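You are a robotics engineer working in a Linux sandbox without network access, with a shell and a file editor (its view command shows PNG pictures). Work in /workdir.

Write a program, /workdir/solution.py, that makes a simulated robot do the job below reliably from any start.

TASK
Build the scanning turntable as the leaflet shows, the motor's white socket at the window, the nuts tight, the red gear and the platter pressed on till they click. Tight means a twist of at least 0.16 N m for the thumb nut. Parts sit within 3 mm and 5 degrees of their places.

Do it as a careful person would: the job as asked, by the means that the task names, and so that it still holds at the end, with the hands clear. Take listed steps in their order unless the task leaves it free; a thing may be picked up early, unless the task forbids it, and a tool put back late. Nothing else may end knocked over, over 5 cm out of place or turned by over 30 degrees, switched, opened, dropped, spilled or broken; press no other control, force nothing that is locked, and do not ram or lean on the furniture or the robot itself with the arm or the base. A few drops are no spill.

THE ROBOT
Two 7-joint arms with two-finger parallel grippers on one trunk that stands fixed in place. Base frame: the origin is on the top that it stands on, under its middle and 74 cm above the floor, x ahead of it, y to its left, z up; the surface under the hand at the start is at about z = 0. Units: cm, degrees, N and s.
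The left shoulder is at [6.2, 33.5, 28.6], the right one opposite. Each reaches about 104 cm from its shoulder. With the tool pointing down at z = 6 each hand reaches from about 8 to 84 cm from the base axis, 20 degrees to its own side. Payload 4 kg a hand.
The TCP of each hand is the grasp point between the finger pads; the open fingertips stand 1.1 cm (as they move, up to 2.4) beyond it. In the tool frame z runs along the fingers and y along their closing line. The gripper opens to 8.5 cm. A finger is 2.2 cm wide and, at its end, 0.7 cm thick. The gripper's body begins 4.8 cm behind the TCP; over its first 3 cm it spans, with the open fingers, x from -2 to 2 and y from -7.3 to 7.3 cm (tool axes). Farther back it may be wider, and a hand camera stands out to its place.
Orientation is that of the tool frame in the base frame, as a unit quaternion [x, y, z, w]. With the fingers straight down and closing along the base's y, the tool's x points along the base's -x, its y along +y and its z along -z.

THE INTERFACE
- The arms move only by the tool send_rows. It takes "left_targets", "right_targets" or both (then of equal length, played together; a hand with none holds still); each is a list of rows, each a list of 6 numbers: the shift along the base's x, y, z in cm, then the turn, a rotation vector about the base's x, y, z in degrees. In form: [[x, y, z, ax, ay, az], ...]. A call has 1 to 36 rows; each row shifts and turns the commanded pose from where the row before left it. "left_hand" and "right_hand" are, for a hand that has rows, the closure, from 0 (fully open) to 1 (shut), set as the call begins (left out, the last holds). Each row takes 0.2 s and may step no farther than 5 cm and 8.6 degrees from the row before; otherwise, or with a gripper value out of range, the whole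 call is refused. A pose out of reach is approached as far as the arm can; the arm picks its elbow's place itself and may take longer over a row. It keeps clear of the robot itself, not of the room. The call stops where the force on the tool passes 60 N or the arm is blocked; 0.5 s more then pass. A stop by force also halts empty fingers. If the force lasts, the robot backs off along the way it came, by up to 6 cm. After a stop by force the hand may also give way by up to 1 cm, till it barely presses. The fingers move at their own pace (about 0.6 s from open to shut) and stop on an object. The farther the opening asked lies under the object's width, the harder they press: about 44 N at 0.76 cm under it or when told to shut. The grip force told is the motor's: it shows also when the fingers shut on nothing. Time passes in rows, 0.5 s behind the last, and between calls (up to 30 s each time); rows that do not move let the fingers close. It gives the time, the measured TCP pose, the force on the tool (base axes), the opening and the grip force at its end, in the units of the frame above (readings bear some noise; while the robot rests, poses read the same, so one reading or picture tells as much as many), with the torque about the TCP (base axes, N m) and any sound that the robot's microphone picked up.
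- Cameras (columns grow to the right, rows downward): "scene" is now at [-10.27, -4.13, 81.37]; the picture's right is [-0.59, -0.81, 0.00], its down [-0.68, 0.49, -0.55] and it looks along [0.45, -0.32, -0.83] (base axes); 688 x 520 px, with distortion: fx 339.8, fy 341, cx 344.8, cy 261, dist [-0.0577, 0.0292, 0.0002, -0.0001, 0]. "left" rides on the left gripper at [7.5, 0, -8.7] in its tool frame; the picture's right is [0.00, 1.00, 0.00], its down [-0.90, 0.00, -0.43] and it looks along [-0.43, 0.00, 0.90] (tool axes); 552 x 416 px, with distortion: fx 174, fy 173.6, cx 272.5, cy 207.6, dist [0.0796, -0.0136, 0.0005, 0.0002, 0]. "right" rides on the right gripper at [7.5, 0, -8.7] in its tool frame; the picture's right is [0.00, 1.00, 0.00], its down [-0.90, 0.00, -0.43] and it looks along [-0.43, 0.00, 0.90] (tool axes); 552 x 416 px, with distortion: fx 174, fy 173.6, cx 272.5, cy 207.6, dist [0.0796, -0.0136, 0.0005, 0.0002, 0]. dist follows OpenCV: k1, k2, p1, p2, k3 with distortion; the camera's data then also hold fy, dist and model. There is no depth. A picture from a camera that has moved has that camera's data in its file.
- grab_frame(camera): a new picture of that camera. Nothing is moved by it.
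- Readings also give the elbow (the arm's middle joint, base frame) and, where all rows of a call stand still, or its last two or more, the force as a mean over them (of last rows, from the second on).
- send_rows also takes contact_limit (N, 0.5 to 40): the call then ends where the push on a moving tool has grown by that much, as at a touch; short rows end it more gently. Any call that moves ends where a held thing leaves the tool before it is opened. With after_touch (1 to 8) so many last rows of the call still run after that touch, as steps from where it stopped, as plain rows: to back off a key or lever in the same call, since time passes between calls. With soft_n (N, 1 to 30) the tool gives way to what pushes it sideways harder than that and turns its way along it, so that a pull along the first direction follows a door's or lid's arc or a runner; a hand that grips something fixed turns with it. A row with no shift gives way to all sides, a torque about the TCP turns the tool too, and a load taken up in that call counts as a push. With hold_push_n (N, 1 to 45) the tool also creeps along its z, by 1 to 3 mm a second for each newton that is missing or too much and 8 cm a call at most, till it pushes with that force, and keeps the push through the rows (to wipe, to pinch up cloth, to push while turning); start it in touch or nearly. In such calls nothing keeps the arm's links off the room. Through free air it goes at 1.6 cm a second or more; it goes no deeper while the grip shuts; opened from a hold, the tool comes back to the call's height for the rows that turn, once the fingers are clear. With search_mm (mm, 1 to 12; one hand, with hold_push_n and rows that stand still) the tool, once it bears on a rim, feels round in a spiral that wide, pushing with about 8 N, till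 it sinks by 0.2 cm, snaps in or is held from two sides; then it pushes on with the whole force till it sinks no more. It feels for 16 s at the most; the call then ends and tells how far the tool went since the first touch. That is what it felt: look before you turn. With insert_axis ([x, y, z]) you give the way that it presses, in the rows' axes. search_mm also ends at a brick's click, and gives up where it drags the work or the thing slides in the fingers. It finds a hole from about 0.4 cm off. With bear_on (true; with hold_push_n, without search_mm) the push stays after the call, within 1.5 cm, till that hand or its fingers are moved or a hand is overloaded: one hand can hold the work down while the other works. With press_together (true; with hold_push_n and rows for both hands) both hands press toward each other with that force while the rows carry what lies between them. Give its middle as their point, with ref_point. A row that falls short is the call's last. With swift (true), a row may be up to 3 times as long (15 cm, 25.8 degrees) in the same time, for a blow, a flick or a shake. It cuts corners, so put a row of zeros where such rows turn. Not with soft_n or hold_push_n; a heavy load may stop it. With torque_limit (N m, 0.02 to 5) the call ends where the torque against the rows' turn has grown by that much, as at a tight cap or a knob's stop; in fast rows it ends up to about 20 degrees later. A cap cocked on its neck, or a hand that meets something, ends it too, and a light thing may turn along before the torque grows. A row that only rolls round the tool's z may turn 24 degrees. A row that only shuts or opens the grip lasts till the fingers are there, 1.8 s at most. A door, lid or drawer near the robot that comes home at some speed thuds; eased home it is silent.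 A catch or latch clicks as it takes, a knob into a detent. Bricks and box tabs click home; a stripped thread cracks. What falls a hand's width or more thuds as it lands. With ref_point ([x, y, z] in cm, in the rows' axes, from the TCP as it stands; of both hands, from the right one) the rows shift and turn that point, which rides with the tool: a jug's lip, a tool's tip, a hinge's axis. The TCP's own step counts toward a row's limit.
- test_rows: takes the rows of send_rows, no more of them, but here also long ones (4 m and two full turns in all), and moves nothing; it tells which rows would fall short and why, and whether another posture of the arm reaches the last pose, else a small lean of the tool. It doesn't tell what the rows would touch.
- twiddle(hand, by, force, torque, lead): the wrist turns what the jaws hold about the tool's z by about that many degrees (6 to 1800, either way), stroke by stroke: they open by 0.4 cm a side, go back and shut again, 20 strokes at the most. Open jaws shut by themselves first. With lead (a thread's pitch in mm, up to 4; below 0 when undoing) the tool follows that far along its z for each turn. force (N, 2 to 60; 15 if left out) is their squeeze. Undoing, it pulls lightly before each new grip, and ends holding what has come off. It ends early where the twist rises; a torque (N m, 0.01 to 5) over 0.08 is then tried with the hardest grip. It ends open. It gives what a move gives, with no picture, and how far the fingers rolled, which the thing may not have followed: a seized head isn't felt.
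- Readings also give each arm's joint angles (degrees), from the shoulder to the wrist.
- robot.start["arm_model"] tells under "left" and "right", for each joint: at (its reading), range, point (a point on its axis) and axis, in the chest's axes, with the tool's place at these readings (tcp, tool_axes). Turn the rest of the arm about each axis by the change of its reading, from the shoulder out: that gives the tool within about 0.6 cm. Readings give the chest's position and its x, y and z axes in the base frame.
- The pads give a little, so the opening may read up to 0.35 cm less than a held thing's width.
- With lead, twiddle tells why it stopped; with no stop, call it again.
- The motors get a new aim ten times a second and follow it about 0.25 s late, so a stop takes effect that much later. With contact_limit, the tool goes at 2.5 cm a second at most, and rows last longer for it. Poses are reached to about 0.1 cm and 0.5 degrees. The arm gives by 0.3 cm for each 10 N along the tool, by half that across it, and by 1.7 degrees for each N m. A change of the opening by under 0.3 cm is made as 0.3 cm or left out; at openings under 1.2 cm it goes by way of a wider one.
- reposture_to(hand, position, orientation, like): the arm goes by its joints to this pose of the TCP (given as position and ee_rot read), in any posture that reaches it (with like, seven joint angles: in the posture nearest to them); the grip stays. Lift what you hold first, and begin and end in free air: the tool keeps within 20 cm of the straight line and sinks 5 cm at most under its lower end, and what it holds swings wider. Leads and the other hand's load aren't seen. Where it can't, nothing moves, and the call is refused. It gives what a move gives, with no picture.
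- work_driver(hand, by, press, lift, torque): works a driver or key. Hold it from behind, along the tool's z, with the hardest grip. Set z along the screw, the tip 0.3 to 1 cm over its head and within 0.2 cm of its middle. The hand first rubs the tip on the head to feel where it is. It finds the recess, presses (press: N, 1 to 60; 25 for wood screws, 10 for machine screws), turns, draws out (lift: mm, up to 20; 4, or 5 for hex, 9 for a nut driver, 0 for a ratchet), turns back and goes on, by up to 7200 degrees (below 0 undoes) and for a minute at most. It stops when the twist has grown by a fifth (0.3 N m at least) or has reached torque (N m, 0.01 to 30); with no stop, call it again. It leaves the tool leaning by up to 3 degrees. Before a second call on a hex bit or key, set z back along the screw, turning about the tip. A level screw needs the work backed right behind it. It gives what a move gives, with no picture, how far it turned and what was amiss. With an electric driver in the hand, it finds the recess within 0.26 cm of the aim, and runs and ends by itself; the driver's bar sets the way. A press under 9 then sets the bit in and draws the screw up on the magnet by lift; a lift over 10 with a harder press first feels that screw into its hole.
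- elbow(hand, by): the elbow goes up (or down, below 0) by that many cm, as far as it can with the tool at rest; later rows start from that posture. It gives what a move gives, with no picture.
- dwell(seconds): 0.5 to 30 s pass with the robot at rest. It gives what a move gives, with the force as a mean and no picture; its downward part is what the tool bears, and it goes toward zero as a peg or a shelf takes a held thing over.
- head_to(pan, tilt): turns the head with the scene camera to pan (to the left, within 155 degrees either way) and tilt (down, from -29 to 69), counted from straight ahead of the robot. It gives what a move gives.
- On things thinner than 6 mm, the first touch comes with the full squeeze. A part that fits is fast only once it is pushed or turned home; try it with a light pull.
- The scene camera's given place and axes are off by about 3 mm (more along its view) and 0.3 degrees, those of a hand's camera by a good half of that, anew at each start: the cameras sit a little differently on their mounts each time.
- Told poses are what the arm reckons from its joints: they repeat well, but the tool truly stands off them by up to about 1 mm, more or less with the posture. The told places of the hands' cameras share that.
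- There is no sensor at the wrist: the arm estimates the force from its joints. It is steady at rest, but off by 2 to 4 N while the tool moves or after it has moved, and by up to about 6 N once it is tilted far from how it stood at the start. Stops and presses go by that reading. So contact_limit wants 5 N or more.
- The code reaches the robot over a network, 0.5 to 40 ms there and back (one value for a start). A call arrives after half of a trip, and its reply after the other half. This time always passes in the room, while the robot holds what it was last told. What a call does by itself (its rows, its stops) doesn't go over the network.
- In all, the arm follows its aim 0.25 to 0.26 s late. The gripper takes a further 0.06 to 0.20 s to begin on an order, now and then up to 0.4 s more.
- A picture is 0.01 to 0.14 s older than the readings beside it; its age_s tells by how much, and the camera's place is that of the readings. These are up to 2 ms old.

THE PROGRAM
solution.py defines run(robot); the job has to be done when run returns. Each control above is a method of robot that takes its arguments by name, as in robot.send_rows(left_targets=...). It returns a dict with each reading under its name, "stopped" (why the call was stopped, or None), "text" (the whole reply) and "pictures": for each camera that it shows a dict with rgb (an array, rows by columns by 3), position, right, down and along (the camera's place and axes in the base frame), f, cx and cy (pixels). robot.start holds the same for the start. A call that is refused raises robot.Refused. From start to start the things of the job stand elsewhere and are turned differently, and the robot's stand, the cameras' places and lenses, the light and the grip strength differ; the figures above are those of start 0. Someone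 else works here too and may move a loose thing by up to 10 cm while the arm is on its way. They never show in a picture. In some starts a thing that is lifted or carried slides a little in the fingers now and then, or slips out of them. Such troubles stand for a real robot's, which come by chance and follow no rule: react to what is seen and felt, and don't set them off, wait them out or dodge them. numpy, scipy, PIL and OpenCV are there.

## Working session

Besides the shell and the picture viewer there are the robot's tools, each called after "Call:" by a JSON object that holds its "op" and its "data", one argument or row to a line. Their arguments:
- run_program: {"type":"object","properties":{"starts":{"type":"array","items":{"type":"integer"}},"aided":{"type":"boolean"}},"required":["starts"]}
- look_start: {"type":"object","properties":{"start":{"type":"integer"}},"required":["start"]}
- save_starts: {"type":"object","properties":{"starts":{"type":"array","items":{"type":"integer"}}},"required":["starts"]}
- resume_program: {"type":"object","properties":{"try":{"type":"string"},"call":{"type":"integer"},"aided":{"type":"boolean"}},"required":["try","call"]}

Start 0 reads:
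time: 0.0
left_position: [54.14, 4.51, 28.82]
left_ee_rot: [0.0, 1.0, 0.0, 0.0]
left_contact_force: [0.0, -0.1, 0.1]
left_moment: [0.01, 0.0, 0.0]
left_finger_gap: 8.52
left_finger_force: 0.0
left_joint angles: [20.9, 37.5, -20.4, 58.8, 12.3, 85.6, 141.7]
left_elbow: [30.01, 24.5, 62.12]
right_position: [40.78, -36.03, 32.72]
right_ee_rot: [0.002, 1.0, 0.001, 0.001]
right_contact_force: [0.0, 0.0, 0.0]
right_moment: [0.0, 0.0, 0.0]
right_finger_gap: 8.52
right_finger_force: 0.0
right_joint angles: [112.2, -37.9, 75.6, 98.4, 36.6, 91.9, 141.2]
right_elbow: [16.5, -56.08, 62.21]
chest position: [-0.0, 0.01, 28.58]
chest axes: [[1.0, 0.0, 0.0], [0.0, 1.0, 0.0], [0.0, 0.0, 1.0]]
head pan, tilt: [-35.8, 56.4]
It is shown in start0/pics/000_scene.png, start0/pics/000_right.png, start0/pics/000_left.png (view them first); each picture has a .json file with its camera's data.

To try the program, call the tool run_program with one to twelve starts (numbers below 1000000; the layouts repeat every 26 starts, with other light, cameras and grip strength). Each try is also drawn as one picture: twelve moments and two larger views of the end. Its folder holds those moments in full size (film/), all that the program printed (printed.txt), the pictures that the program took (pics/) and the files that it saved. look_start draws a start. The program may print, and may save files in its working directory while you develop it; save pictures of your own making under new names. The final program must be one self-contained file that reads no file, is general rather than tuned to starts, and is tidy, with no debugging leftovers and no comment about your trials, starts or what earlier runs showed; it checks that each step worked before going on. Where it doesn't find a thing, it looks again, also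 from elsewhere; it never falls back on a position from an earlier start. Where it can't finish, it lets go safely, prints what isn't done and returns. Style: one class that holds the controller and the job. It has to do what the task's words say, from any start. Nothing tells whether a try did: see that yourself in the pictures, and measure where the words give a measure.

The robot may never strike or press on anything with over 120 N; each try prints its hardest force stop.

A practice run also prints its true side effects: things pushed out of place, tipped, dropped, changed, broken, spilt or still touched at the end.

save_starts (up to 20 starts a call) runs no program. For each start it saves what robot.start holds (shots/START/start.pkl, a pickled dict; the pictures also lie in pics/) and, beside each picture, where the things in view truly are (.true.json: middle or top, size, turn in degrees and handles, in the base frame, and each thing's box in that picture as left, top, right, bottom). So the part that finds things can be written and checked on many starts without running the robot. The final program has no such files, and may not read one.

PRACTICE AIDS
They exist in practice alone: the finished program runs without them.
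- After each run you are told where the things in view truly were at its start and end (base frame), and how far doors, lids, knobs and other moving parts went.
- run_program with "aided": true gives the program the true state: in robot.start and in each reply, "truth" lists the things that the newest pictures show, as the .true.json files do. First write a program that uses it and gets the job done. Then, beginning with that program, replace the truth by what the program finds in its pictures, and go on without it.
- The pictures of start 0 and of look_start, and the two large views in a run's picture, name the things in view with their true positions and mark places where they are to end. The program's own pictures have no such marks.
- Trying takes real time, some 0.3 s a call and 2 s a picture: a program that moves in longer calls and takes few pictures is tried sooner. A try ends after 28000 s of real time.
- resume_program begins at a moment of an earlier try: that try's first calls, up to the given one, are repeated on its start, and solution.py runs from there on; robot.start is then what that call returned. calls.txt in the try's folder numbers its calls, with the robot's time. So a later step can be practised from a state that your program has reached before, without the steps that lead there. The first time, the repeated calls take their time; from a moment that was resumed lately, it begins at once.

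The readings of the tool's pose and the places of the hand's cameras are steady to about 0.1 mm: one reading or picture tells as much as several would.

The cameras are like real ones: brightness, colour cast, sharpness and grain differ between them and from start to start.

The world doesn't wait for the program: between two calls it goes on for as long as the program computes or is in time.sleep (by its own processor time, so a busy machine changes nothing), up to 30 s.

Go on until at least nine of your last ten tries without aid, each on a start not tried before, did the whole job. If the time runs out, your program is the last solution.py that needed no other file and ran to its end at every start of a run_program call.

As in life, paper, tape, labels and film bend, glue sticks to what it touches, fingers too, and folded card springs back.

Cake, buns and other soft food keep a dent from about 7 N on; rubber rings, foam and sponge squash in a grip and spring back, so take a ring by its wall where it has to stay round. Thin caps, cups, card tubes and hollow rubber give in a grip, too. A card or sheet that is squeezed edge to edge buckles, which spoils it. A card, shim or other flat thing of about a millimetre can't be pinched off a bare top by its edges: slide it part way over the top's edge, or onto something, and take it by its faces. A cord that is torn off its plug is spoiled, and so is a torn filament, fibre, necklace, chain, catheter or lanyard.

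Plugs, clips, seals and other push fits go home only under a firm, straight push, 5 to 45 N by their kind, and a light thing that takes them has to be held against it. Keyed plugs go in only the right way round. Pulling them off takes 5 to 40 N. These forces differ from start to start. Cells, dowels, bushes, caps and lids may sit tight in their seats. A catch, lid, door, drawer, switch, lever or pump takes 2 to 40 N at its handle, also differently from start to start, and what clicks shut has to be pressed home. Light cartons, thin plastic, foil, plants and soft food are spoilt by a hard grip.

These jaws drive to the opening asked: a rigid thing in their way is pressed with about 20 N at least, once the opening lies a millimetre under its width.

```bash
cd /workdir; ls -laR . | head -50; cat start0/pics/*.json | head -150
```

```text
.:
total 16
drwxr-xr-x  4 agent agent 4096 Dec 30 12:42 .
drwxr-xr-x 22 root  root  4096 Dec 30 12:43 ..
drwxr-xr-x  2 agent agent 4096 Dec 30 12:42 pics
drwxr-xr-x  3 agent agent 4096 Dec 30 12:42 start0

./pics:
total 8
drwxr-xr-x 2 agent agent 4096 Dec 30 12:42 .
drwxr-xr-x 4 agent agent 4096 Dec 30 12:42 ..

./start0:
total 12
drwxr-xr-x 3 agent agent 4096 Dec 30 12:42 .
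drwxr-xr-x 4 agent agent 4096 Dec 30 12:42 ..
drwxr-xr-x 2 agent agent 4096 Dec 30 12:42 pics

./start0/pics:
total 1204
drwxr-xr-x 2 agent agent   4096 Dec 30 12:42 .
drwxr-xr-x 3 agent agent   4096 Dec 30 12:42 ..
-rw-r--r-- 1 agent agent    269 Jan  1  1970 000_left.json
-rw-r--r-- 1 agent agent 392396 Jan  1  1970 000_left.png
-rw-r--r-- 1 agent agent    268 Jan  1  1970 000_right.json
-rw-r--r-- 1 agent agent 300583 Jan  1  1970 000_right.png
-rw-r--r-- 1 agent agent    276 Jan  1  1970 000_scene.json
-rw-r--r-- 1 agent agent 512958 Jan  1  1970 000_scene.png
{"position": [46.67, 4.39, 37.56], "right": [-0.0009, 1.0, 0.0004], "down": [0.9031, 0.0007, 0.4294], "along": [0.4294, 0.0007, -0.9031], "f": 174.0, "cx": 272.5, "cy": 207.6, "fy": 173.6, "dist": [0.0796, -0.0136, 0.0005, 0.0002, 0], "model": "radial", "age_s": 0.018}{"position": [33.2, -35.99, 41.46], "right": [0.0022, 1.0, 0.0021], "down": [0.9019, -0.0029, 0.432], "along": [0.432, 0.0009, -0.9019], "f": 174.0, "cx": 272.5, "cy": 207.6, "fy": 173.6, "dist": [0.0796, -0.0136, 0.0005, 0.0002, 0], "model": "radial", "age_s": 0.043}{"position": [-10.27, -4.13, 81.37], "right": [-0.5852, -0.8109, 0.0], "down": [-0.6751, 0.4873, -0.5539], "along": [0.4491, -0.3242, -0.8326], "f": 339.8, "cx": 344.8, "cy": 261.0, "fy": 341.0, "dist": [-0.0577, 0.0292, 0.0002, -0.0001, 0], "model": "radial", "age_s": 0.018}
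```

View /workdir/start0/pics/000_scene.png

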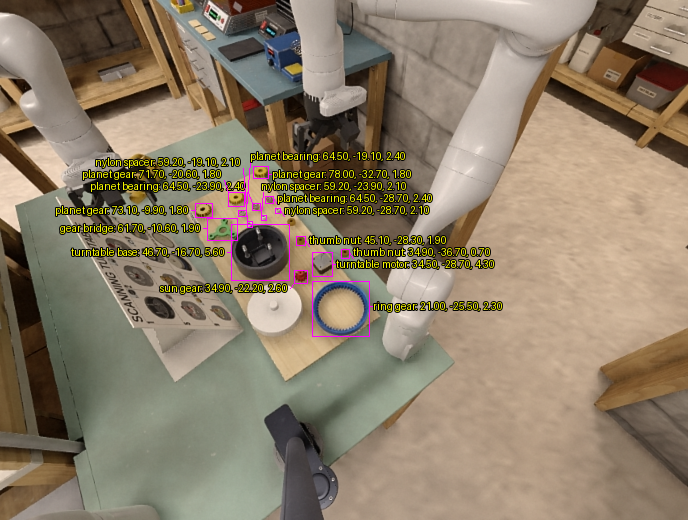

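View /workdir/start0/pics/000_right.png

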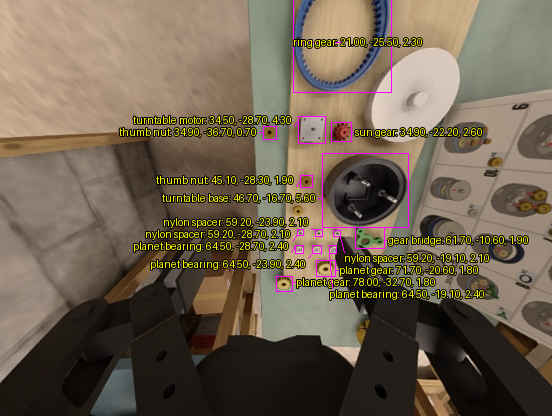

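View /workdir/start0/pics/000_left.png

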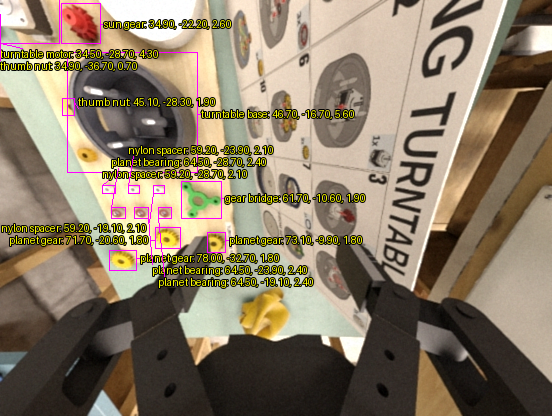

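Call:
{"op": "save_starts", "data": {
  "starts": [0,1,2,3,4,5,6,7,8,9,10,11,12]
}}

```text
shots/0: start.pkl, pics/000_scene.true.json, pics/000_right.true.json, pics/000_left.true.json
shots/1: start.pkl, pics/000_scene.true.json, pics/000_right.true.json, pics/000_left.true.json
shots/2: start.pkl, pics/000_scene.true.json, pics/000_right.true.json, pics/000_left.true.json
shots/3: start.pkl, pics/000_scene.true.json, pics/000_right.true.json, pics/000_left.true.json
shots/4: start.pkl, pics/000_scene.true.json, pics/000_right.true.json, pics/000_left.true.json
shots/5: start.pkl, pics/000_scene.true.json, pics/000_right.true.json, pics/000_left.true.json
shots/6: start.pkl, pics/000_scene.true.json, pics/000_right.true.json, pics/000_left.true.json
shots/7: start.pkl, pics/000_scene.true.json, pics/000_right.true.json, pics/000_left.true.json
shots/8: start.pkl, pics/000_scene.true.json, pics/000_right.true.json, pics/000_left.true.json
shots/9: start.pkl, pics/000_scene.true.json, pics/000_right.true.json, pics/000_left.true.json
shots/10: start.pkl, pics/000_scene.true.json, pics/000_right.true.json, pics/000_left.true.json
shots/11: start.pkl, pics/000_scene.true.json, pics/000_right.true.json, pics/000_left.true.json
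shots/12: start.pkl, pics/000_scene.true.json, pics/000_right.true.json, pics/000_left.true.json
```

```bash
cd /workdir; ls -R shots | head -40; nproc; free -g; python3 -c "import cv2, scipy, numpy, PIL; print(cv2.__version__, scipy.__version__, numpy.__version__, PIL.__version__)"; python3 --version; pip list 2>/dev/null
```

```text
shots:
0
1
10
11
12
2
3
4
5
6
7
8
9

shots/0:
pics
start.pkl

shots/0/pics:
000_left.json
000_left.png
000_left.true.json
000_right.json
000_right.png
000_right.true.json
000_scene.json
000_scene.png
000_scene.true.json

shots/1:
pics
start.pkl

shots/1/pics:
000_left.json
000_left.png
000_left.true.json
000_right.json
000_right.png
2
               total        used        free      shared  buff/cache   available
Mem:               3           0           3           0           0           3
Swap:              0           0           0
4.12.0 1.16.1 2.3.5 12.3.0
Python 3.13.15
```

Call:
{"op": "save_starts", "data": {
  "starts": [13,14,15,16,17,18,19,20,21,22,23,24,25]
}}

```text
shots/13: start.pkl, pics/000_scene.true.json, pics/000_right.true.json, pics/000_left.true.json
shots/14: start.pkl, pics/000_scene.true.json, pics/000_right.true.json, pics/000_left.true.json
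shots/15: start.pkl, pics/000_scene.true.json, pics/000_right.true.json, pics/000_left.true.json
shots/16: start.pkl, pics/000_scene.true.json, pics/000_right.true.json, pics/000_left.true.json
shots/17: start.pkl, pics/000_scene.true.json, pics/000_right.true.json, pics/000_left.true.json
shots/18: start.pkl, pics/000_scene.true.json, pics/000_right.true.json, pics/000_left.true.json
shots/19: start.pkl, pics/000_scene.true.json, pics/000_right.true.json, pics/000_left.true.json
shots/20: start.pkl, pics/000_scene.true.json, pics/000_right.true.json, pics/000_left.true.json
shots/21: start.pkl, pics/000_scene.true.json, pics/000_right.true.json, pics/000_left.true.json
shots/22: start.pkl, pics/000_scene.true.json, pics/000_right.true.json, pics/000_left.true.json
shots/23: start.pkl, pics/000_scene.true.json, pics/000_right.true.json, pics/000_left.true.json
shots/24: start.pkl, pics/000_scene.true.json, pics/000_right.true.json, pics/000_left.true.json
shots/25: start.pkl, pics/000_scene.true.json, pics/000_right.true.json, pics/000_left.true.json
```

```bash
cd /workdir; for c in scene right left; do echo $c; python3 -c "
import json
d=json.load(open('shots/0/pics/000_$c.true.json'))
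print(type(d))
for t in (d if isinstance(d,list) else d.items()): print(t)
"; done; python3 -c "
import pickle
d=pickle.load(open('shots/0/start.pkl','rb'))
for k,v in d.items():
    if k=='pictures':
        for c,p in v.items(): print(c,{kk:(vv if kk!='rgb' else vv.shape) for kk,vv in p.items()})
    else: print(k,repr(v))
"
```

```text
scene
<class 'dict'>
('time_s', 0.0)
('things', [{'name': 'turntable base', 'centre': [46.7, -16.7, 5.6], 'size': [15.0, 15.0, 8.8], 'yaw': 0.0, 'tilt': 0, 'foot_top_z': [1.2, 10.0], 'box': [231, 224, 289, 280]}, {'name': 'turntable motor', 'centre': [34.5, -28.7, 4.3], 'size': [4.2, 4.8, 6.2], 'yaw': 90.0, 'tilt': 0, 'foot_top_z': [1.2, 7.4], 'box': [312, 252, 332, 276]}, {'name': 'nylon spacer', 'centre': [59.2, -28.7, 2.1], 'size': [1.4, 1.4, 1.0], 'yaw': 0.0, 'tilt': 0, 'foot_top_z': [1.6, 2.6], 'box': [275, 208, 280, 213]}, {'name': 'planet bearing', 'centre': [64.5, -28.7, 2.4], 'size': [2.2, 2.2, 0.7], 'yaw': 0.0, 'tilt': 0, 'foot_top_z': [2.0, 2.7], 'box': [265, 196, 273, 203]}, {'name': 'planet gear', 'centre': [78.0, -32.7, 1.8], 'size': [5.0, 4.9, 1.2], 'yaw': -118.0, 'tilt': 0, 'foot_top_z': [1.2, 2.4], 'box': [253, 166, 268, 178]}, {'name': 'nylon spacer', 'centre': [59.2, -23.9, 2.1], 'size': [1.4, 1.4, 1.0], 'yaw': 0.0, 'tilt': 0, 'foot_top_z': [1.6, 2.6], 'box': [261, 215, 266, 220]}, {'name': 'planet bearing', 'centre': [64.5, -23.9, 2.4], 'size': [2.2, 2.2, 0.7], 'yaw': 0.0, 'tilt': 0, 'foot_top_z': [2.0, 2.7], 'box': [252, 203, 260, 210]}, {'name': 'planet gear', 'centre': [71.7, -20.6, 1.8], 'size': [5.0, 4.9, 1.2], 'yaw': 0.0, 'tilt': 0, 'foot_top_z': [1.2, 2.4], 'box': [228, 192, 244, 206]}, {'name': 'nylon spacer', 'centre': [59.2, -19.1, 2.1], 'size': [1.4, 1.4, 1.0], 'yaw': 0.0, 'tilt': 0, 'foot_top_z': [1.6, 2.6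], 'box': [247, 221, 252, 227]}, {'name': 'planet bearing', 'centre': [64.5, -19.1, 2.4], 'size': [2.2, 2.2, 0.7], 'yaw': 0.0, 'tilt': 0, 'foot_top_z': [2.0, 2.7], 'box': [238, 210, 246, 216]}, {'name': 'planet gear', 'centre': [73.1, -9.9, 1.8], 'size': [5.0, 4.9, 1.2], 'yaw': 90.0, 'tilt': 0, 'foot_top_z': [1.2, 2.4], 'box': [195, 203, 212, 217]}, {'name': 'ring gear', 'centre': [21.0, -25.5, 2.3], 'size': [14.2, 14.2, 2.1], 'yaw': 0.0, 'tilt': 0, 'foot_top_z': [1.2, 3.3], 'box': [312, 281, 369, 336]}, {'name': 'gear bridge', 'centre': [61.7, -10.6, 1.9], 'size': [8.5, 7.6, 1.3], 'yaw': 0.0, 'tilt': 0, 'foot_top_z': [1.2, 2.5], 'box': [207, 218, 237, 240]}, {'name': 'sun gear', 'centre': [34.9, -22.2, 2.6], 'size': [3.5, 3.5, 2.7], 'yaw': 0.0, 'tilt': 0, 'foot_top_z': [1.2, 3.9], 'box': [294, 270, 307, 283]}, {'name': 'thumb nut', 'centre': [34.9, -36.7, 0.7], 'size': [2.4, 2.4, 1.4], 'yaw': 65.0, 'tilt': 0, 'foot_top_z': [0.0, 1.4], 'box': [341, 249, 349, 258]}, {'name': 'thumb nut', 'centre': [45.1, -28.3, 1.9], 'size': [2.4, 2.4, 1.4], 'yaw': -177.0, 'tilt': 0, 'foot_top_z': [1.2, 2.6], 'box': [296, 236, 305, 245]}])
right
<class 'dict'>
('time_s', 0.0)
('things', [{'name': 'turntable base', 'centre': [46.7, -16.7, 5.6], 'size': [15.0, 15.0, 8.8], 'yaw': 0.0, 'tilt': 0, 'foot_top_z': [1.2, 10.0], 'box': [322, 153, 408, 227]}, {'name': 'turntable motor', 'centre': [34.5, -28.7, 4.3], 'size': [4.2, 4.8, 6.2], 'yaw': 90.0, 'tilt': 0, 'foot_top_z': [1.2, 7.4], 'box': [298, 116, 325, 143]}, {'name': 'nylon spacer', 'centre': [59.2, -28.7, 2.1], 'size': [1.4, 1.4, 1.0], 'yaw': 0.0, 'tilt': 0, 'foot_top_z': [1.6, 2.6], 'box': [297, 229, 303, 235]}, {'name': 'planet bearing', 'centre': [64.5, -28.7, 2.4], 'size': [2.2, 2.2, 0.7], 'yaw': 0.0, 'tilt': 0, 'foot_top_z': [2.0, 2.7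], 'box': [295, 245, 303, 253]}, {'name': 'planet gear', 'centre': [78.0, -32.7, 1.8], 'size': [5.0, 4.9, 1.2], 'yaw': -118.0, 'tilt': 0, 'foot_top_z': [1.2, 2.4], 'box': [276, 276, 292, 291]}, {'name': 'nylon spacer', 'centre': [59.2, -23.9, 2.1], 'size': [1.4, 1.4, 1.0], 'yaw': 0.0, 'tilt': 0, 'foot_top_z': [1.6, 2.6], 'box': [315, 229, 322, 236]}, {'name': 'planet bearing', 'centre': [64.5, -23.9, 2.4], 'size': [2.2, 2.2, 0.7], 'yaw': 0.0, 'tilt': 0, 'foot_top_z': [2.0, 2.7], 'box': [312, 245, 321, 253]}, {'name': 'planet gear', 'centre': [71.7, -20.6, 1.8], 'size': [5.0, 4.9, 1.2], 'yaw': 0.0, 'tilt': 0, 'foot_top_z': [1.2, 2.4], 'box': [316, 260, 335, 276]}, {'name': 'nylon spacer', 'centre': [59.2, -19.1, 2.1], 'size': [1.4, 1.4, 1.0], 'yaw': 0.0, 'tilt': 0, 'foot_top_z': [1.6, 2.6], 'box': [333, 230, 340, 236]}, {'name': 'planet bearing', 'centre': [64.5, -19.1, 2.4], 'size': [2.2, 2.2, 0.7], 'yaw': 0.0, 'tilt': 0, 'foot_top_z': [2.0, 2.7], 'box': [329, 245, 336, 253]}, {'name': 'planet gear', 'centre': [73.1, -9.9, 1.8], 'size': [5.0, 4.9, 1.2], 'yaw': 90.0, 'tilt': 0, 'foot_top_z': [1.2, 2.4]}, {'name': 'ring gear', 'centre': [21.0, -25.5, 2.3], 'size': [14.2, 14.2, 2.1], 'yaw': 0.0, 'tilt': 0, 'foot_top_z': [1.2, 3.3], 'box': [293, -5, 391, 92]}, {'name': 'gear bridge', 'centre': [61.7, -10.6, 1.9], 'size': [8.5, 7.6, 1.3], 'yaw': 0.0, 'tilt': 0, 'foot_top_z': [1.2, 2.5], 'box': [355, 227, 384, 248]}, {'name': 'sun gear', 'centre': [34.9, -22.2, 2.6], 'size': [3.5, 3.5, 2.7], 'yaw': 0.0, 'tilt': 0, 'foot_top_z': [1.2, 3.9], 'box': [331, 122, 351, 141]}, {'name': 'thumb nut', 'centre': [34.9, -36.7, 0.7], 'size': [2.4, 2.4, 1.4], 'yaw': 65.0, 'tilt': 0, 'foot_top_z': [0.0, 1.4], 'box': [263, 126, 276, 139]}, {'name': 'thumb nut', 'centre': [45.1, -28.3, 1.9], 'size':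 [2.4, 2.4, 1.4], 'yaw': -177.0, 'tilt': 0, 'foot_top_z': [1.2, 2.6], 'box': [300, 175, 312, 187]}])
left
<class 'dict'>
('time_s', 0.0)
('things', [{'name': 'turntable base', 'centre': [46.7, -16.7, 5.6], 'size': [15.0, 15.0, 8.8], 'yaw': 0.0, 'tilt': 0, 'foot_top_z': [1.2, 10.0], 'box': [67, 52, 197, 172]}, {'name': 'turntable motor', 'centre': [34.5, -28.7, 4.3], 'size': [4.2, 4.8, 6.2], 'yaw': 90.0, 'tilt': 0, 'foot_top_z': [1.2, 7.4], 'box': [-15, -8, 59, 43]}, {'name': 'nylon spacer', 'centre': [59.2, -28.7, 2.1], 'size': [1.4, 1.4, 1.0], 'yaw': 0.0, 'tilt': 0, 'foot_top_z': [1.6, 2.6], 'box': [102, 185, 115, 193]}, {'name': 'planet bearing', 'centre': [64.5, -28.7, 2.4], 'size': [2.2, 2.2, 0.7], 'yaw': 0.0, 'tilt': 0, 'foot_top_z': [2.0, 2.7], 'box': [111, 207, 125, 218]}, {'name': 'planet gear', 'centre': [78.0, -32.7, 1.8], 'size': [5.0, 4.9, 1.2], 'yaw': -118.0, 'tilt': 0, 'foot_top_z': [1.2, 2.4], 'box': [109, 250, 136, 270]}, {'name': 'nylon spacer', 'centre': [59.2, -23.9, 2.1], 'size': [1.4, 1.4, 1.0], 'yaw': 0.0, 'tilt': 0, 'foot_top_z': [1.6, 2.6], 'box': [128, 185, 139, 193]}, {'name': 'planet bearing', 'centre': [64.5, -23.9, 2.4], 'size': [2.2, 2.2, 0.7], 'yaw': 0.0, 'tilt': 0, 'foot_top_z': [2.0, 2.7], 'box': [134, 207, 148, 218]}, {'name': 'planet gear', 'centre': [71.7, -20.6, 1.8], 'size': [5.0, 4.9, 1.2], 'yaw': 0.0, 'tilt': 0, 'foot_top_z': [1.2, 2.4], 'box': [155, 227, 180, 248]}, {'name': 'nylon spacer', 'centre': [59.2, -19.1, 2.1], 'size': [1.4, 1.4, 1.0], 'yaw': 0.0, 'tilt': 0, 'foot_top_z': [1.6, 2.6], 'box': [153, 185, 164, 193]}, {'name': 'planet bearing', 'centre': [64.5, -19.1, 2.4], 'size': [2.2, 2.2, 0.7], 'yaw': 0.0, 'tilt': 0, 'foot_top_z': [2.0, 2.7], 'box': [158, 207, 171, 218]}, {'name': 'planet gear', 'centre': [73.1, -9.9, 1.8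], 'size': [5.0, 4.9, 1.2], 'yaw': 90.0, 'tilt': 0, 'foot_top_z': [1.2, 2.4], 'box': [207, 232, 225, 252]}, {'name': 'ring gear', 'centre': [21.0, -25.5, 2.3], 'size': [14.2, 14.2, 2.1], 'yaw': 0.0, 'tilt': 0, 'foot_top_z': [1.2, 3.3]}, {'name': 'gear bridge', 'centre': [61.7, -10.6, 1.9], 'size': [8.5, 7.6, 1.3], 'yaw': 0.0, 'tilt': 0, 'foot_top_z': [1.2, 2.5], 'box': [181, 181, 221, 218]}, {'name': 'sun gear', 'centre': [34.9, -22.2, 2.6], 'size': [3.5, 3.5, 2.7], 'yaw': 0.0, 'tilt': 0, 'foot_top_z': [1.2, 3.9], 'box': [61, 3, 100, 43]}, {'name': 'thumb nut', 'centre': [34.9, -36.7, 0.7], 'size': [2.4, 2.4, 1.4], 'yaw': 65.0, 'tilt': 0, 'foot_top_z': [0.0, 1.4], 'box': [-15, 14, 0, 37]}, {'name': 'thumb nut', 'centre': [45.1, -28.3, 1.9], 'size': [2.4, 2.4, 1.4], 'yaw': -177.0, 'tilt': 0, 'foot_top_z': [1.2, 2.6], 'box': [62, 98, 74, 115]}])
stopped None
text 'time: 0.0\nleft_position: [54.14, 4.51, 28.82]\nleft_ee_rot: [0.0, 1.0, 0.0, 0.0]\nleft_contact_force: [0.0, -0.1, 0.1]\nleft_moment: [0.01, 0.0, 0.0]\nleft_finger_gap: 8.52\nleft_finger_force: 0.0\nleft_joint angles: [20.9, 37.5, -20.4, 58.8, 12.3, 85.6, 141.7]\nleft_elbow: [30.01, 24.5, 62.12]\nright_position: [40.78, -36.03, 32.72]\nright_ee_rot: [0.002, 1.0, 0.001, 0.001]\nright_contact_force: [0.0, 0.0, 0.0]\nright_moment: [0.0, 0.0, 0.0]\nright_finger_gap: 8.52\nright_finger_force: 0.0\nright_joint angles: [112.2, -37.9, 75.6, 98.4, 36.6, 91.9, 141.2]\nright_elbow: [16.5, -56.08, 62.21]\nchest position: [-0.0, 0.01, 28.58]\nchest axes: [[1.0, 0.0, 0.0], [0.0, 1.0, 0.0], [0.0, 0.0, 1.0]]\nhead pan, tilt: [-35.8, 56.4]'
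time 0.0
left_position [54.14, 4.51, 28.82]
left_ee_rot [0.0, 1.0, 0.0, 0.0]
left_contact_force [0.0, -0.1, 0.1]
left_moment [0.01, 0.0, 0.0]
left_finger_gap 8.52
left_finger_force 0.0
left_joint angles [20.9, 37.5, -20.4, 58.8, 12.3, 85.6, 141.7]
left_elbow [30.01, 24.5, 62.12]
right_position [40.78, -36.03, 32.72]
right_ee_rot [0.002, 1.0, 0.001, 0.001]
right_contact_force [0.0, 0.0, 0.0]
right_moment [0.0, 0.0, 0.0]
right_finger_gap 8.52
right_finger_force 0.0
right_joint angles [112.2, -37.9, 75.6, 98.4, 36.6, 91.9, 141.2]
right_elbow [16.5, -56.08, 62.21]
chest position [-0.0, 0.01, 28.58]
chest axes [[1.0, 0.0, 0.0], [0.0, 1.0, 0.0], [0.0, 0.0, 1.0]]
head pan, tilt [-35.8, 56.4]
scene {'position': array([-10.27,  -4.13,  81.37]), 'right': array([-0.5852, -0.8109,  0.    ]), 'down': array([-0.6751,  0.4873, -0.5539]), 'along': array([ 0.4491, -0.3242, -0.8326]), 'f': 339.8, 'cx': 344.8, 'cy': 261.0, 'fy': 341.0, 'dist': array([-0.0577,  0.0292,  0.0002, -0.0001,  0.    ]), 'model': 'radial', 'age_s': 0.018, 'rgb': (520, 688, 3)}
right {'position': array([ 33.2 , -35.99,  41.46]), 'right': array([0.0022, 1.    , 0.0021]), 'down': array([ 0.9019, -0.0029,  0.432 ]), 'along': array([ 4.320e-01,  9.000e-04, -9.019e-01]), 'f': 174.0, 'cx': 272.5, 'cy': 207.6, 'fy': 173.6, 'dist': array([ 0.0796, -0.0136,  0.0005,  0.0002,  0.    ]), 'model': 'radial', 'age_s': 0.043, 'rgb': (416, 552, 3)}
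left {'position': array([46.67,  4.39, 37.56]), 'right': array([-9.e-04,  1.e+00,  4.e-04]), 'down': array([9.031e-01, 7.000e-04, 4.294e-01]), 'along': array([ 4.294e-01,  7.000e-04, -9.031e-01]), 'f': 174.0, 'cx': 272.5, 'cy': 207.6, 'fy': 173.6, 'dist': array([ 0.0796, -0.0136,  0.0005,  0.0002,  0.    ]), 'model': 'radial', 'age_s': 0.018, 'rgb': (416, 552, 3)}
arm_model {'left': {'at': [20.91, 37.51, -20.38, 58.82, 12.26, 85.56, 141.7], 'range': [[-175.0, 175.0], [-126.0, 126.0], [-175.0, 175.0], [2.0, 145.0], [-175.0, 175.0], [-117.0, 117.0], [-175.0, 175.0]], 'point': [[6.0, 33.0, -12.83], [6.19, 33.5, 0.0], [18.39, 29.53, 16.69], [29.98, 24.46, 33.51], [45.91, 11.08, 32.03], [54.18, 4.53, 31.21], [54.16, 4.51, 14.46]], 'axis': [[0.0, 0.0, -1.0], [0.3569, 0.9342, 0.0], [0.5688, -0.2173, 0.7932], [0.5926, 0.7771, -0.2121], [0.7824, -0.6179, -0.0777], [0.6197, 0.7848, -0.0003], [-0.0005, 0.0, -1.0]], 'slides': [False, False, False, False, False, False, False], 'tcp': [54.16, 4.51, 0.26], 'tool_axes': [[-1.0, -0.0001, 0.0005], [-0.0001, 1.0, 0.0], [-0.0005, 0.0, -1.0]]}, 'right': {'at': [112.18, -37.92, 75.63, 98.36, 36.57, 91.91, 141.21], 'range': [[-175.0, 175.0], [-126.0, 126.0], [-175.0, 175.0], [2.0, 145.0], [-175.0, 175.0], [-117.0, 117.0], [-175.0, 175.0]], 'point': [[6.0, -33.0, -12.83], [6.5, -32.8, 0.0], [11.97, -44.53, 16.6], [16.52, -56.11, 33.58], [32.46, -42.71, 34.71], [40.72, -36.09, 35.09], [40.75, -36.05, 18.35]], 'axis': [[0.0, 0.0, 1.0], [-0.926, -0.3775, 0.0], [-0.232, 0.569, -0.7889], [-0.5183, 0.614, 0.5953], [-0.7807, -0.6239, -0.0362], [-0.6243, 0.7812, -0.0002], [-0.0024, -0.0016, 1.0]], 'slides': [False, False, False, False, False, False, False], 'tcp': [40.78, -36.03, 4.14], 'tool_axes': [[-1.0, 0.0028, -0.0024], [0.0028, 1.0, 0.0016], [0.0024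, 0.0016, -1.0]]}}
```

```bash
cd /workdir; cat > /tmp/lay.py <<'E'
import json,pickle,numpy as np
for s in range(26):
    seen={}
    for c in ['scene','right','left']:
        d=json.load(open(f'shots/{s}/pics/000_{c}.true.json'))
        for t in d['things']:
            seen[(t['name'],tuple(t['centre']))]=t
    st=pickle.load(open(f'shots/{s}/start.pkl','rb'))
    print('---',s,st['left_position'],st['right_position'],st['head pan, tilt'],st['pictures']['scene']['position'], st['chest position'])
    for k,t in sorted(seen.items()):
        print('   ',t['name'],t['centre'],t['size'],t['yaw'],t['tilt'],t['foot_top_z'], {k:v for k,v in t.items() if k not in('name','centre','size','yaw','tilt','foot_top_z','box')} or '')
E
python3 /tmp/lay.py | head -130
```

```text
--- 0 [54.14, 4.51, 28.82] [40.78, -36.03, 32.72] [-35.8, 56.4] [-10.27  -4.13  81.37] [-0.0, 0.01, 28.58]
    gear bridge [61.7, -10.6, 1.9] [8.5, 7.6, 1.3] 0.0 0 [1.2, 2.5] 
    nylon spacer [59.2, -28.7, 2.1] [1.4, 1.4, 1.0] 0.0 0 [1.6, 2.6] 
    nylon spacer [59.2, -23.9, 2.1] [1.4, 1.4, 1.0] 0.0 0 [1.6, 2.6] 
    nylon spacer [59.2, -19.1, 2.1] [1.4, 1.4, 1.0] 0.0 0 [1.6, 2.6] 
    planet bearing [64.5, -28.7, 2.4] [2.2, 2.2, 0.7] 0.0 0 [2.0, 2.7] 
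    planet bearing [64.5, -23.9, 2.4] [2.2, 2.2, 0.7] 0.0 0 [2.0, 2.7] 
    planet bearing [64.5, -19.1, 2.4] [2.2, 2.2, 0.7] 0.0 0 [2.0, 2.7] 
    planet gear [71.7, -20.6, 1.8] [5.0, 4.9, 1.2] 0.0 0 [1.2, 2.4] 
    planet gear [73.1, -9.9, 1.8] [5.0, 4.9, 1.2] 90.0 0 [1.2, 2.4] 
    planet gear [78.0, -32.7, 1.8] [5.0, 4.9, 1.2] -118.0 0 [1.2, 2.4] 
    ring gear [21.0, -25.5, 2.3] [14.2, 14.2, 2.1] 0.0 0 [1.2, 3.3] 
    sun gear [34.9, -22.2, 2.6] [3.5, 3.5, 2.7] 0.0 0 [1.2, 3.9] 
    thumb nut [34.9, -36.7, 0.7] [2.4, 2.4, 1.4] 65.0 0 [0.0, 1.4] 
    thumb nut [45.1, -28.3, 1.9] [2.4, 2.4, 1.4] -177.0 0 [1.2, 2.6] 
    turntable base [46.7, -16.7, 5.6] [15.0, 15.0, 8.8] 0.0 0 [1.2, 10.0] 
    turntable motor [34.5, -28.7, 4.3] [4.2, 4.8, 6.2] 90.0 0 [1.2, 7.4] 
--- 1 [45.9, -1.23, 36.16] [49.06, -46.6, 35.79] [-17.9, 57.0] [-9.34 -2.15 81.29] [-0.0, -0.01, 28.6]
    gear bridge [60.1, -10.2, 1.9] [8.5, 7.6, 1.3] 1.0 0 [1.2, 2.5] 
    nylon spacer [57.7, -23.6, 2.1] [1.4, 1.4, 1.0] 1.0 0 [1.6, 2.6] 
    nylon spacer [57.7, -18.8, 2.1] [1.4, 1.4, 1.0] 1.0 0 [1.6, 2.6] 
    nylon spacer [57.8, -28.4, 2.1] [1.4, 1.4, 1.0] 1.0 0 [1.6, 2.6] 
    planet bearing [63.0, -23.5, 2.4] [2.2, 2.2, 0.7] 1.0 0 [2.0, 2.7] 
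    planet bearing [63.0, -18.7, 2.4] [2.2, 2.2, 0.7] 1.0 0 [2.0, 2.7] 
    planet bearing [63.1, -28.3, 2.4] [2.2, 2.2, 0.7] 1.0 0 [2.0, 2.7] 
    planet gear [72.3, -31.6, 1.8] [5.0, 4.9, 1.2] -143.0 0 [1.2, 2.4] 
    planet gear [72.6, -9.5, 1.8] [5.0, 4.9, 1.2] -13.0 0 [1.2, 2.4] 
    planet gear [74.0, -22.2, 1.8] [5.0, 4.9, 1.2] 129.0 0 [1.2, 2.4] 
    ring gear [19.5, -25.5, 2.3] [14.2, 14.2, 2.1] 1.0 0 [1.2, 3.3] 
    sun gear [33.4, -22.1, 2.6] [3.5, 3.5, 2.7] 1.0 0 [1.2, 3.9] 
    thumb nut [38.5, -36.6, 0.7] [2.4, 2.4, 1.4] -25.0 0 [0.0, 1.4] 
    thumb nut [41.6, -28.4, 1.9] [2.4, 2.4, 1.4] -105.0 0 [1.2, 2.6] 
    turntable base [44.9, -14.9, 5.6] [15.0, 15.0, 8.8] 4.0 0 [1.2, 10.0] 
    turntable motor [32.7, -36.4, 3.1] [4.2, 4.8, 6.2] -108.0 0 [0.0, 6.2] 
--- 2 [47.31, 43.55, 28.44] [37.55, -2.52, 33.22] [5.1, 57.5] [-9.08  0.62 81.23] [-0.01, 0.0, 28.58]
    gear bridge [34.8, 17.8, 1.9] [8.5, 7.6, 1.3] 91.0 0 [1.2, 2.5] 
    nylon spacer [43.4, 15.5, 2.1] [1.4, 1.4, 1.0] 91.0 0 [1.6, 2.6] 
    nylon spacer [48.2, 15.5, 2.1] [1.4, 1.4, 1.0] 91.0 0 [1.6, 2.6] 
    nylon spacer [53.0, 15.6, 2.1] [1.4, 1.4, 1.0] 91.0 0 [1.6, 2.6] 
    planet bearing [43.3, 20.8, 2.4] [2.2, 2.2, 0.7] 91.0 0 [2.0, 2.7] 
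    planet bearing [48.1, 20.8, 2.4] [2.2, 2.2, 0.7] 91.0 0 [2.0, 2.7] 
    planet bearing [52.9, 20.9, 2.4] [2.2, 2.2, 0.7] 91.0 0 [2.0, 2.7] 
    planet gear [33.2, 30.2, 1.8] [5.0, 4.9, 1.2] 25.0 0 [1.2, 2.4] 
    planet gear [42.1, 28.5, 1.8] [5.0, 4.9, 1.2] 22.0 0 [1.2, 2.4] 
    planet gear [52.8, 28.1, 1.8] [5.0, 4.9, 1.2] 91.0 0 [1.2, 2.4] 
    ring gear [50.4, -22.6, 2.3] [14.2, 14.2, 2.1] 91.0 0 [1.2, 3.3] 
    sun gear [46.9, -8.8, 2.6] [3.5, 3.5, 2.7] 91.0 0 [1.2, 3.9] 
    thumb nut [54.2, 3.1, 1.9] [2.4, 2.4, 1.4] 91.0 0 [1.2, 2.6] 
    thumb nut [62.0, -9.5, 0.7] [2.4, 2.4, 1.4] 93.0 0 [0.0, 1.4] 
    turntable base [41.2, 2.9, 5.6] [15.0, 15.0, 8.8] 91.0 0 [1.2, 10.0] 
    turntable motor [53.4, -9.1, 4.3] [4.2, 4.8, 6.2] -179.0 0 [1.2, 7.4] 
--- 3 [54.23, 3.46, 31.2] [39.23, -37.58, 31.66] [-32.4, 58.0] [-10.19  -3.69  81.17] [-0.0, 0.01, 28.58]
    gear bridge [60.5, -11.9, 1.9] [8.5, 7.6, 1.3] -2.0 0 [1.2, 2.5] 
    nylon spacer [57.5, -30.0, 2.1] [1.4, 1.4, 1.0] -2.0 0 [1.6, 2.6] 
    nylon spacer [57.6, -25.2, 2.1] [1.4, 1.4, 1.0] -2.0 0 [1.6, 2.6] 
    nylon spacer [57.7, -20.4, 2.1] [1.4, 1.4, 1.0] -2.0 0 [1.6, 2.6] 
    planet bearing [62.8, -30.1, 2.4] [2.2, 2.2, 0.7] -2.0 0 [2.0, 2.7] 
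    planet bearing [62.9, -25.3, 2.4] [2.2, 2.2, 0.7] -2.0 0 [2.0, 2.7] 
    planet bearing [63.0, -20.5, 2.4] [2.2, 2.2, 0.7] -2.0 0 [2.0, 2.7] 
    planet gear [69.6, -24.5, 1.8] [5.0, 4.9, 1.2] 159.0 0 [1.2, 2.4] 
    planet gear [77.7, -9.8, 1.8] [5.0, 4.9, 1.2] -99.0 0 [1.2, 2.4] 
    planet gear [79.0, -27.3, 1.5] [5.0, 4.9, 1.2] -69.0 22 [-0.3, 3.2] 
    ring gear [21.0, -27.9, 2.3] [14.2, 14.2, 2.1] 4.0 0 [1.2, 3.3] 
    sun gear [33.4, -22.8, 2.6] [3.5, 3.5, 2.7] -2.0 0 [1.2, 3.9] 
    thumb nut [39.0, -30.5, 1.9] [2.4, 2.4, 1.4] -2.0 0 [1.2, 2.6] 
    thumb nut [45.0, -34.9, 1.2] [2.4, 2.4, 1.4] -2.0 90 [-0.5, 2.9] 
    turntable base [45.3, -17.7, 5.6] [15.0, 15.0, 8.8] -2.0 0 [1.2, 10.0] 
    turntable motor [32.8, -29.3, 4.3] [4.2, 4.8, 6.2] 88.0 0 [1.2, 7.4] 
--- 4 [45.84, 2.84, 38.05] [43.75, -48.2, 32.51] [-19.7, 56.4] [-9.35 -2.38 81.37] [-0.0, 0.01, 28.58]
    gear bridge [60.0, -11.0, 1.9] [8.5, 7.6, 1.3] 0.0 0 [1.2, 2.5] 
    nylon spacer [57.5, -29.1, 2.1] [1.4, 1.4, 1.0] 0.0 0 [1.6, 2.6] 
    nylon spacer [57.5, -24.3, 2.1] [1.4, 1.4, 1.0] 0.0 0 [1.6, 2.6] 
    nylon spacer [57.5, -19.5, 2.1] [1.4, 1.4, 1.0] 0.0 0 [1.6, 2.6] 
    planet bearing [62.8, -29.1, 2.4] [2.2, 2.2, 0.7] 0.0 0 [2.0, 2.7] 
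    planet bearing [62.8, -24.3, 2.4] [2.2, 2.2, 0.7] 0.0 0 [2.0, 2.7] 
    planet bearing [62.8, -19.5, 2.4] [2.2, 2.2, 0.7] 0.0 0 [2.0, 2.7] 
    planet gear [72.4, -20.7, 1.8] [5.0, 4.9, 1.2] -80.0 0 [1.2, 2.4] 
    planet gear [73.3, -13.9, 1.8] [5.0, 4.9, 1.2] 0.0 0 [1.2, 2.4] 
    planet gear [74.1, -31.6, 1.8] [5.0, 4.9, 1.2] 71.0 0 [1.2, 2.4] 
    ring gear [19.3, -25.9, 2.3] [14.2, 14.2, 2.1] 0.0 0 [1.2, 3.3] 
    sun gear [31.9, -27.4, 2.6] [3.5, 3.5, 2.7] 150.0 0 [1.2, 3.9] 
    thumb nut [39.0, -30.1, 1.9] [2.4, 2.4, 1.4] 0.0 0 [1.2, 2.6] 
    thumb nut [44.2, -32.4, 1.9] [2.4, 2.4, 1.4] -99.0 0 [1.2, 2.6] 
    turntable base [45.0, -17.1, 5.6] [15.0, 15.0, 8.8] 0.0 0 [1.2, 10.0] 
    turntable motor [35.1, -36.3, 3.1] [4.2, 4.8, 6.2] 142.0 0 [0.0, 6.2] 
--- 5 [45.45, 29.96, 36.35] [37.46, -3.27, 27.9] [5.0, 55.3] [-8.85  0.63 81.51] [-0.01, -0.01, 28.59]
    gear bridge [34.9, 15.4, 1.9] [8.5, 7.6, 1.3] 90.0 0 [1.2, 2.5] 
    nylon spacer [43.5, 13.0, 2.1] [1.4, 1.4, 1.0] 90.0 0 [1.6, 2.6] 
    nylon spacer [48.3, 13.0, 2.1] [1.4, 1.4, 1.0] 90.0 0 [1.6, 2.6] 
    nylon spacer [53.1, 13.1, 2.1] [1.4, 1.4, 1.0] 90.0 0 [1.6, 2.6] 
    planet bearing [43.4, 18.3, 2.4] [2.2, 2.2, 0.7] 90.0 0 [2.0, 2.7] 
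    planet bearing [48.2, 18.3, 2.4] [2.2, 2.2, 0.7] 90.0 0 [2.0, 2.7] 
    planet bearing [53.0, 18.4, 2.4] [2.2, 2.2, 0.7] 90.0 0 [2.0, 2.7] 
    planet gear [36.6, 25.4, 1.8] [5.0, 4.9, 1.2] 90.0 0 [1.2, 2.4] 
    planet gear [45.6, 29.1, 1.8] [5.0, 4.9, 1.2] 104.0 0 [1.2, 2.4] 
    planet gear [54.2, 28.9, 1.8] [5.0, 4.9, 1.2] -9.0 0 [1.2, 2.4] 
    ring gear [50.2, -25.2, 2.3] [14.2, 14.2, 2.1] 90.0 0 [1.2, 3.3] 
    sun gear [46.8, -11.3, 2.6] [3.5, 3.5, 2.7] 90.0 0 [1.2, 3.9] 
    thumb nut [52.0, 1.7, 1.9] [2.4, 2.4, 1.4] 1.0 0 [1.2, 2.6] 
    thumb nut [61.8, -9.5, 0.7] [2.4, 2.4, 1.4] 60.0 0 [0.0, 1.4] 
    turntable base [41.2, 0.5, 5.6] [15.0, 15.0, 8.8] 90.0 0 [1.2, 10.0] 
    turntable motor [53.3, -11.7, 4.3] [4.2, 4.8, 6.2] -180.0 0 [1.2, 7.4] 
--- 6 [45.92, -1.93, 38.05] [39.3, -37.49, 30.49] [-28.6, 49.0] [-9.15 -3.73 82.33] [-0.02, -0.02, 28.58]
    gear bridge [60.0, -11.0, 1.9] [8.5, 7.6, 1.3] 0.0 0 [1.2, 2.5] 
    nylon spacer [57.5, -29.1, 2.1] [1.4, 1.4, 1.0] 0.0 0 [1.6, 2.6] 
    nylon spacer [57.5, -24.3, 2.1] [1.4, 1.4, 1.0] 0.0 0 [1.6, 2.6] 
    nylon spacer [57.5, -19.5, 2.1] [1.4, 1.4, 1.0] 0.0 0 [1.6, 2.6] 
    planet bearing [62.8, -29.1, 2.4] [2.2, 2.2, 0.7] 0.0 0 [2.0, 2.7] 
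    planet bearing [62.8, -24.3, 2.4] [2.2, 2.2, 0.7] 0.0 0 [2.0, 2.7] 
    planet bearing [62.8, -19.5, 2.4] [2.2, 2.2, 0.7] 0.0 0 [2.0, 2.7] 
    planet gear [69.8, -9.2, 1.8] [5.0, 4.9, 1.2] 21.0 0 [1.2, 2.4] 
    planet gear [70.0, -20.9, 1.8] [5.0, 4.9, 1.2] 0.0 0 [1.2, 2.4] 
    planet gear [78.5, -32.8, 1.4] [5.0, 4.9, 1.2] 82.0 21 [-0.3, 3.1] 
    ring gear [19.3, -25.9, 2.3] [14.2, 14.2, 2.1] 0.0 0 [1.2, 3.3] 
    sun gear [33.2, -22.6, 2.6] [3.5, 3.5, 2.7] 0.0 0 [1.2, 3.9] 
    thumb nut [36.5, -36.2, 0.7] [2.4, 2.4, 1.4] -156.0 0 [0.0, 1.4] 
    thumb nut [42.8, -34.1, 1.0] [2.4, 2.4, 1.4] -153.0 28 [-0.4, 2.4] 
    turntable base [45.0, -17.1, 5.6] [15.0, 15.0, 8.8] 0.0 0 [1.2, 10.0] 
    turntable motor [34.5, -29.2, 4.3] [4.2, 4.8, 6.2] -8.0 0 [1.2, 7.4] 
--- 7 [45.63, 6.01, 37.99] [39.88, -36.93, 29.77] [-25.3, 51.0] [-9.13 -3.25 82.05] [-0.01, -0.01, 28.59]
    gear bridge [62.3, -9.1, 1.9] [8.5, 7.6, 1.3] -138.0 0 [1.2, 2.5] 
    nylon spacer [57.4, -28.7, 2.1] [1.4, 1.4, 1.0] -1.0 0 [1.6, 2.6] 
    nylon spacer [57.4, -23.9, 2.1] [1.4, 1.4, 1.0] -1.0 0 [1.6, 2.6] 
    nylon spacer [57.5, -19.1, 2.1] [1.4, 1.4, 1.0] -1.0 0 [1.6, 2.6] 
    planet bearing [62.7, -28.8, 2.4] [2.2, 2.2, 0.7] -1.0 0 [2.0, 2.7] 
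    planet bearing [62.7, -24.0, 2.4] [2.2, 2.2, 0.7] -1.0 0 [2.0, 2.7] 
    planet bearing [62.8, -19.2, 2.4] [2.2, 2.2, 0.7] -1.0 0 [2.0, 2.7] 
    planet gear [72.5, -34.0, 1.4] [5.0, 4.9, 1.2] -47.0 21 [-0.4, 3.2] 
    planet gear [75.2, -20.4, 1.8] [5.0, 4.9, 1.2] -169.0 0 [1.2, 2.4] 
    planet gear [78.5, -10.7, 1.7] [5.0, 4.9, 1.2] -35.0 28 [-0.4, 3.8] Traceback (most recent call last):
  File "/tmp/lay.py", line 11, in <module>
    print('   ',t['name'],t['centre'],t['size'],t['yaw'],t['tilt'],t['foot_top_z'], {k:v for k,v in t.items() if k not in('name','centre','size','yaw','tilt','foot_top_z','box')} or '')
    ~~~~~^^^^^^^^^^^^^^^^^^^^^^^^^^^^^^^^^^^^^^^^^^^^^^^^^^^^^^^^^^^^^^^^^^^^^^^^^^^^^^^^^^^^^^^^^^^^^^^^^^^^^^^^^^^^^^^^^^^^^^^^^^^^^^^^^^^^^^^^^^^^^^^^^^^^^^^^^^^^^^^^^^^^^^^^^^^^^^^^
BrokenPipeError: [Errno 32] Broken pipe
```

```bash
cd /workdir; mkdir -p v; cat > /tmp/m.py <<'E'
import pickle,numpy as np,cv2
for g,ss in enumerate([range(0,6),range(6,12),range(12,18),range(18,24)]):
    ims=[pickle.load(open(f'shots/{s}/start.pkl','rb'))['pictures']['scene']['rgb'] for s in ss]
    im=np.vstack([np.hstack(ims[:3]),np.hstack(ims[3:])])
    cv2.imwrite(f'v/scenes{g}.png',im[:,:,::-1])
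E
python3 /tmp/m.py
```

```text
(no output)
```

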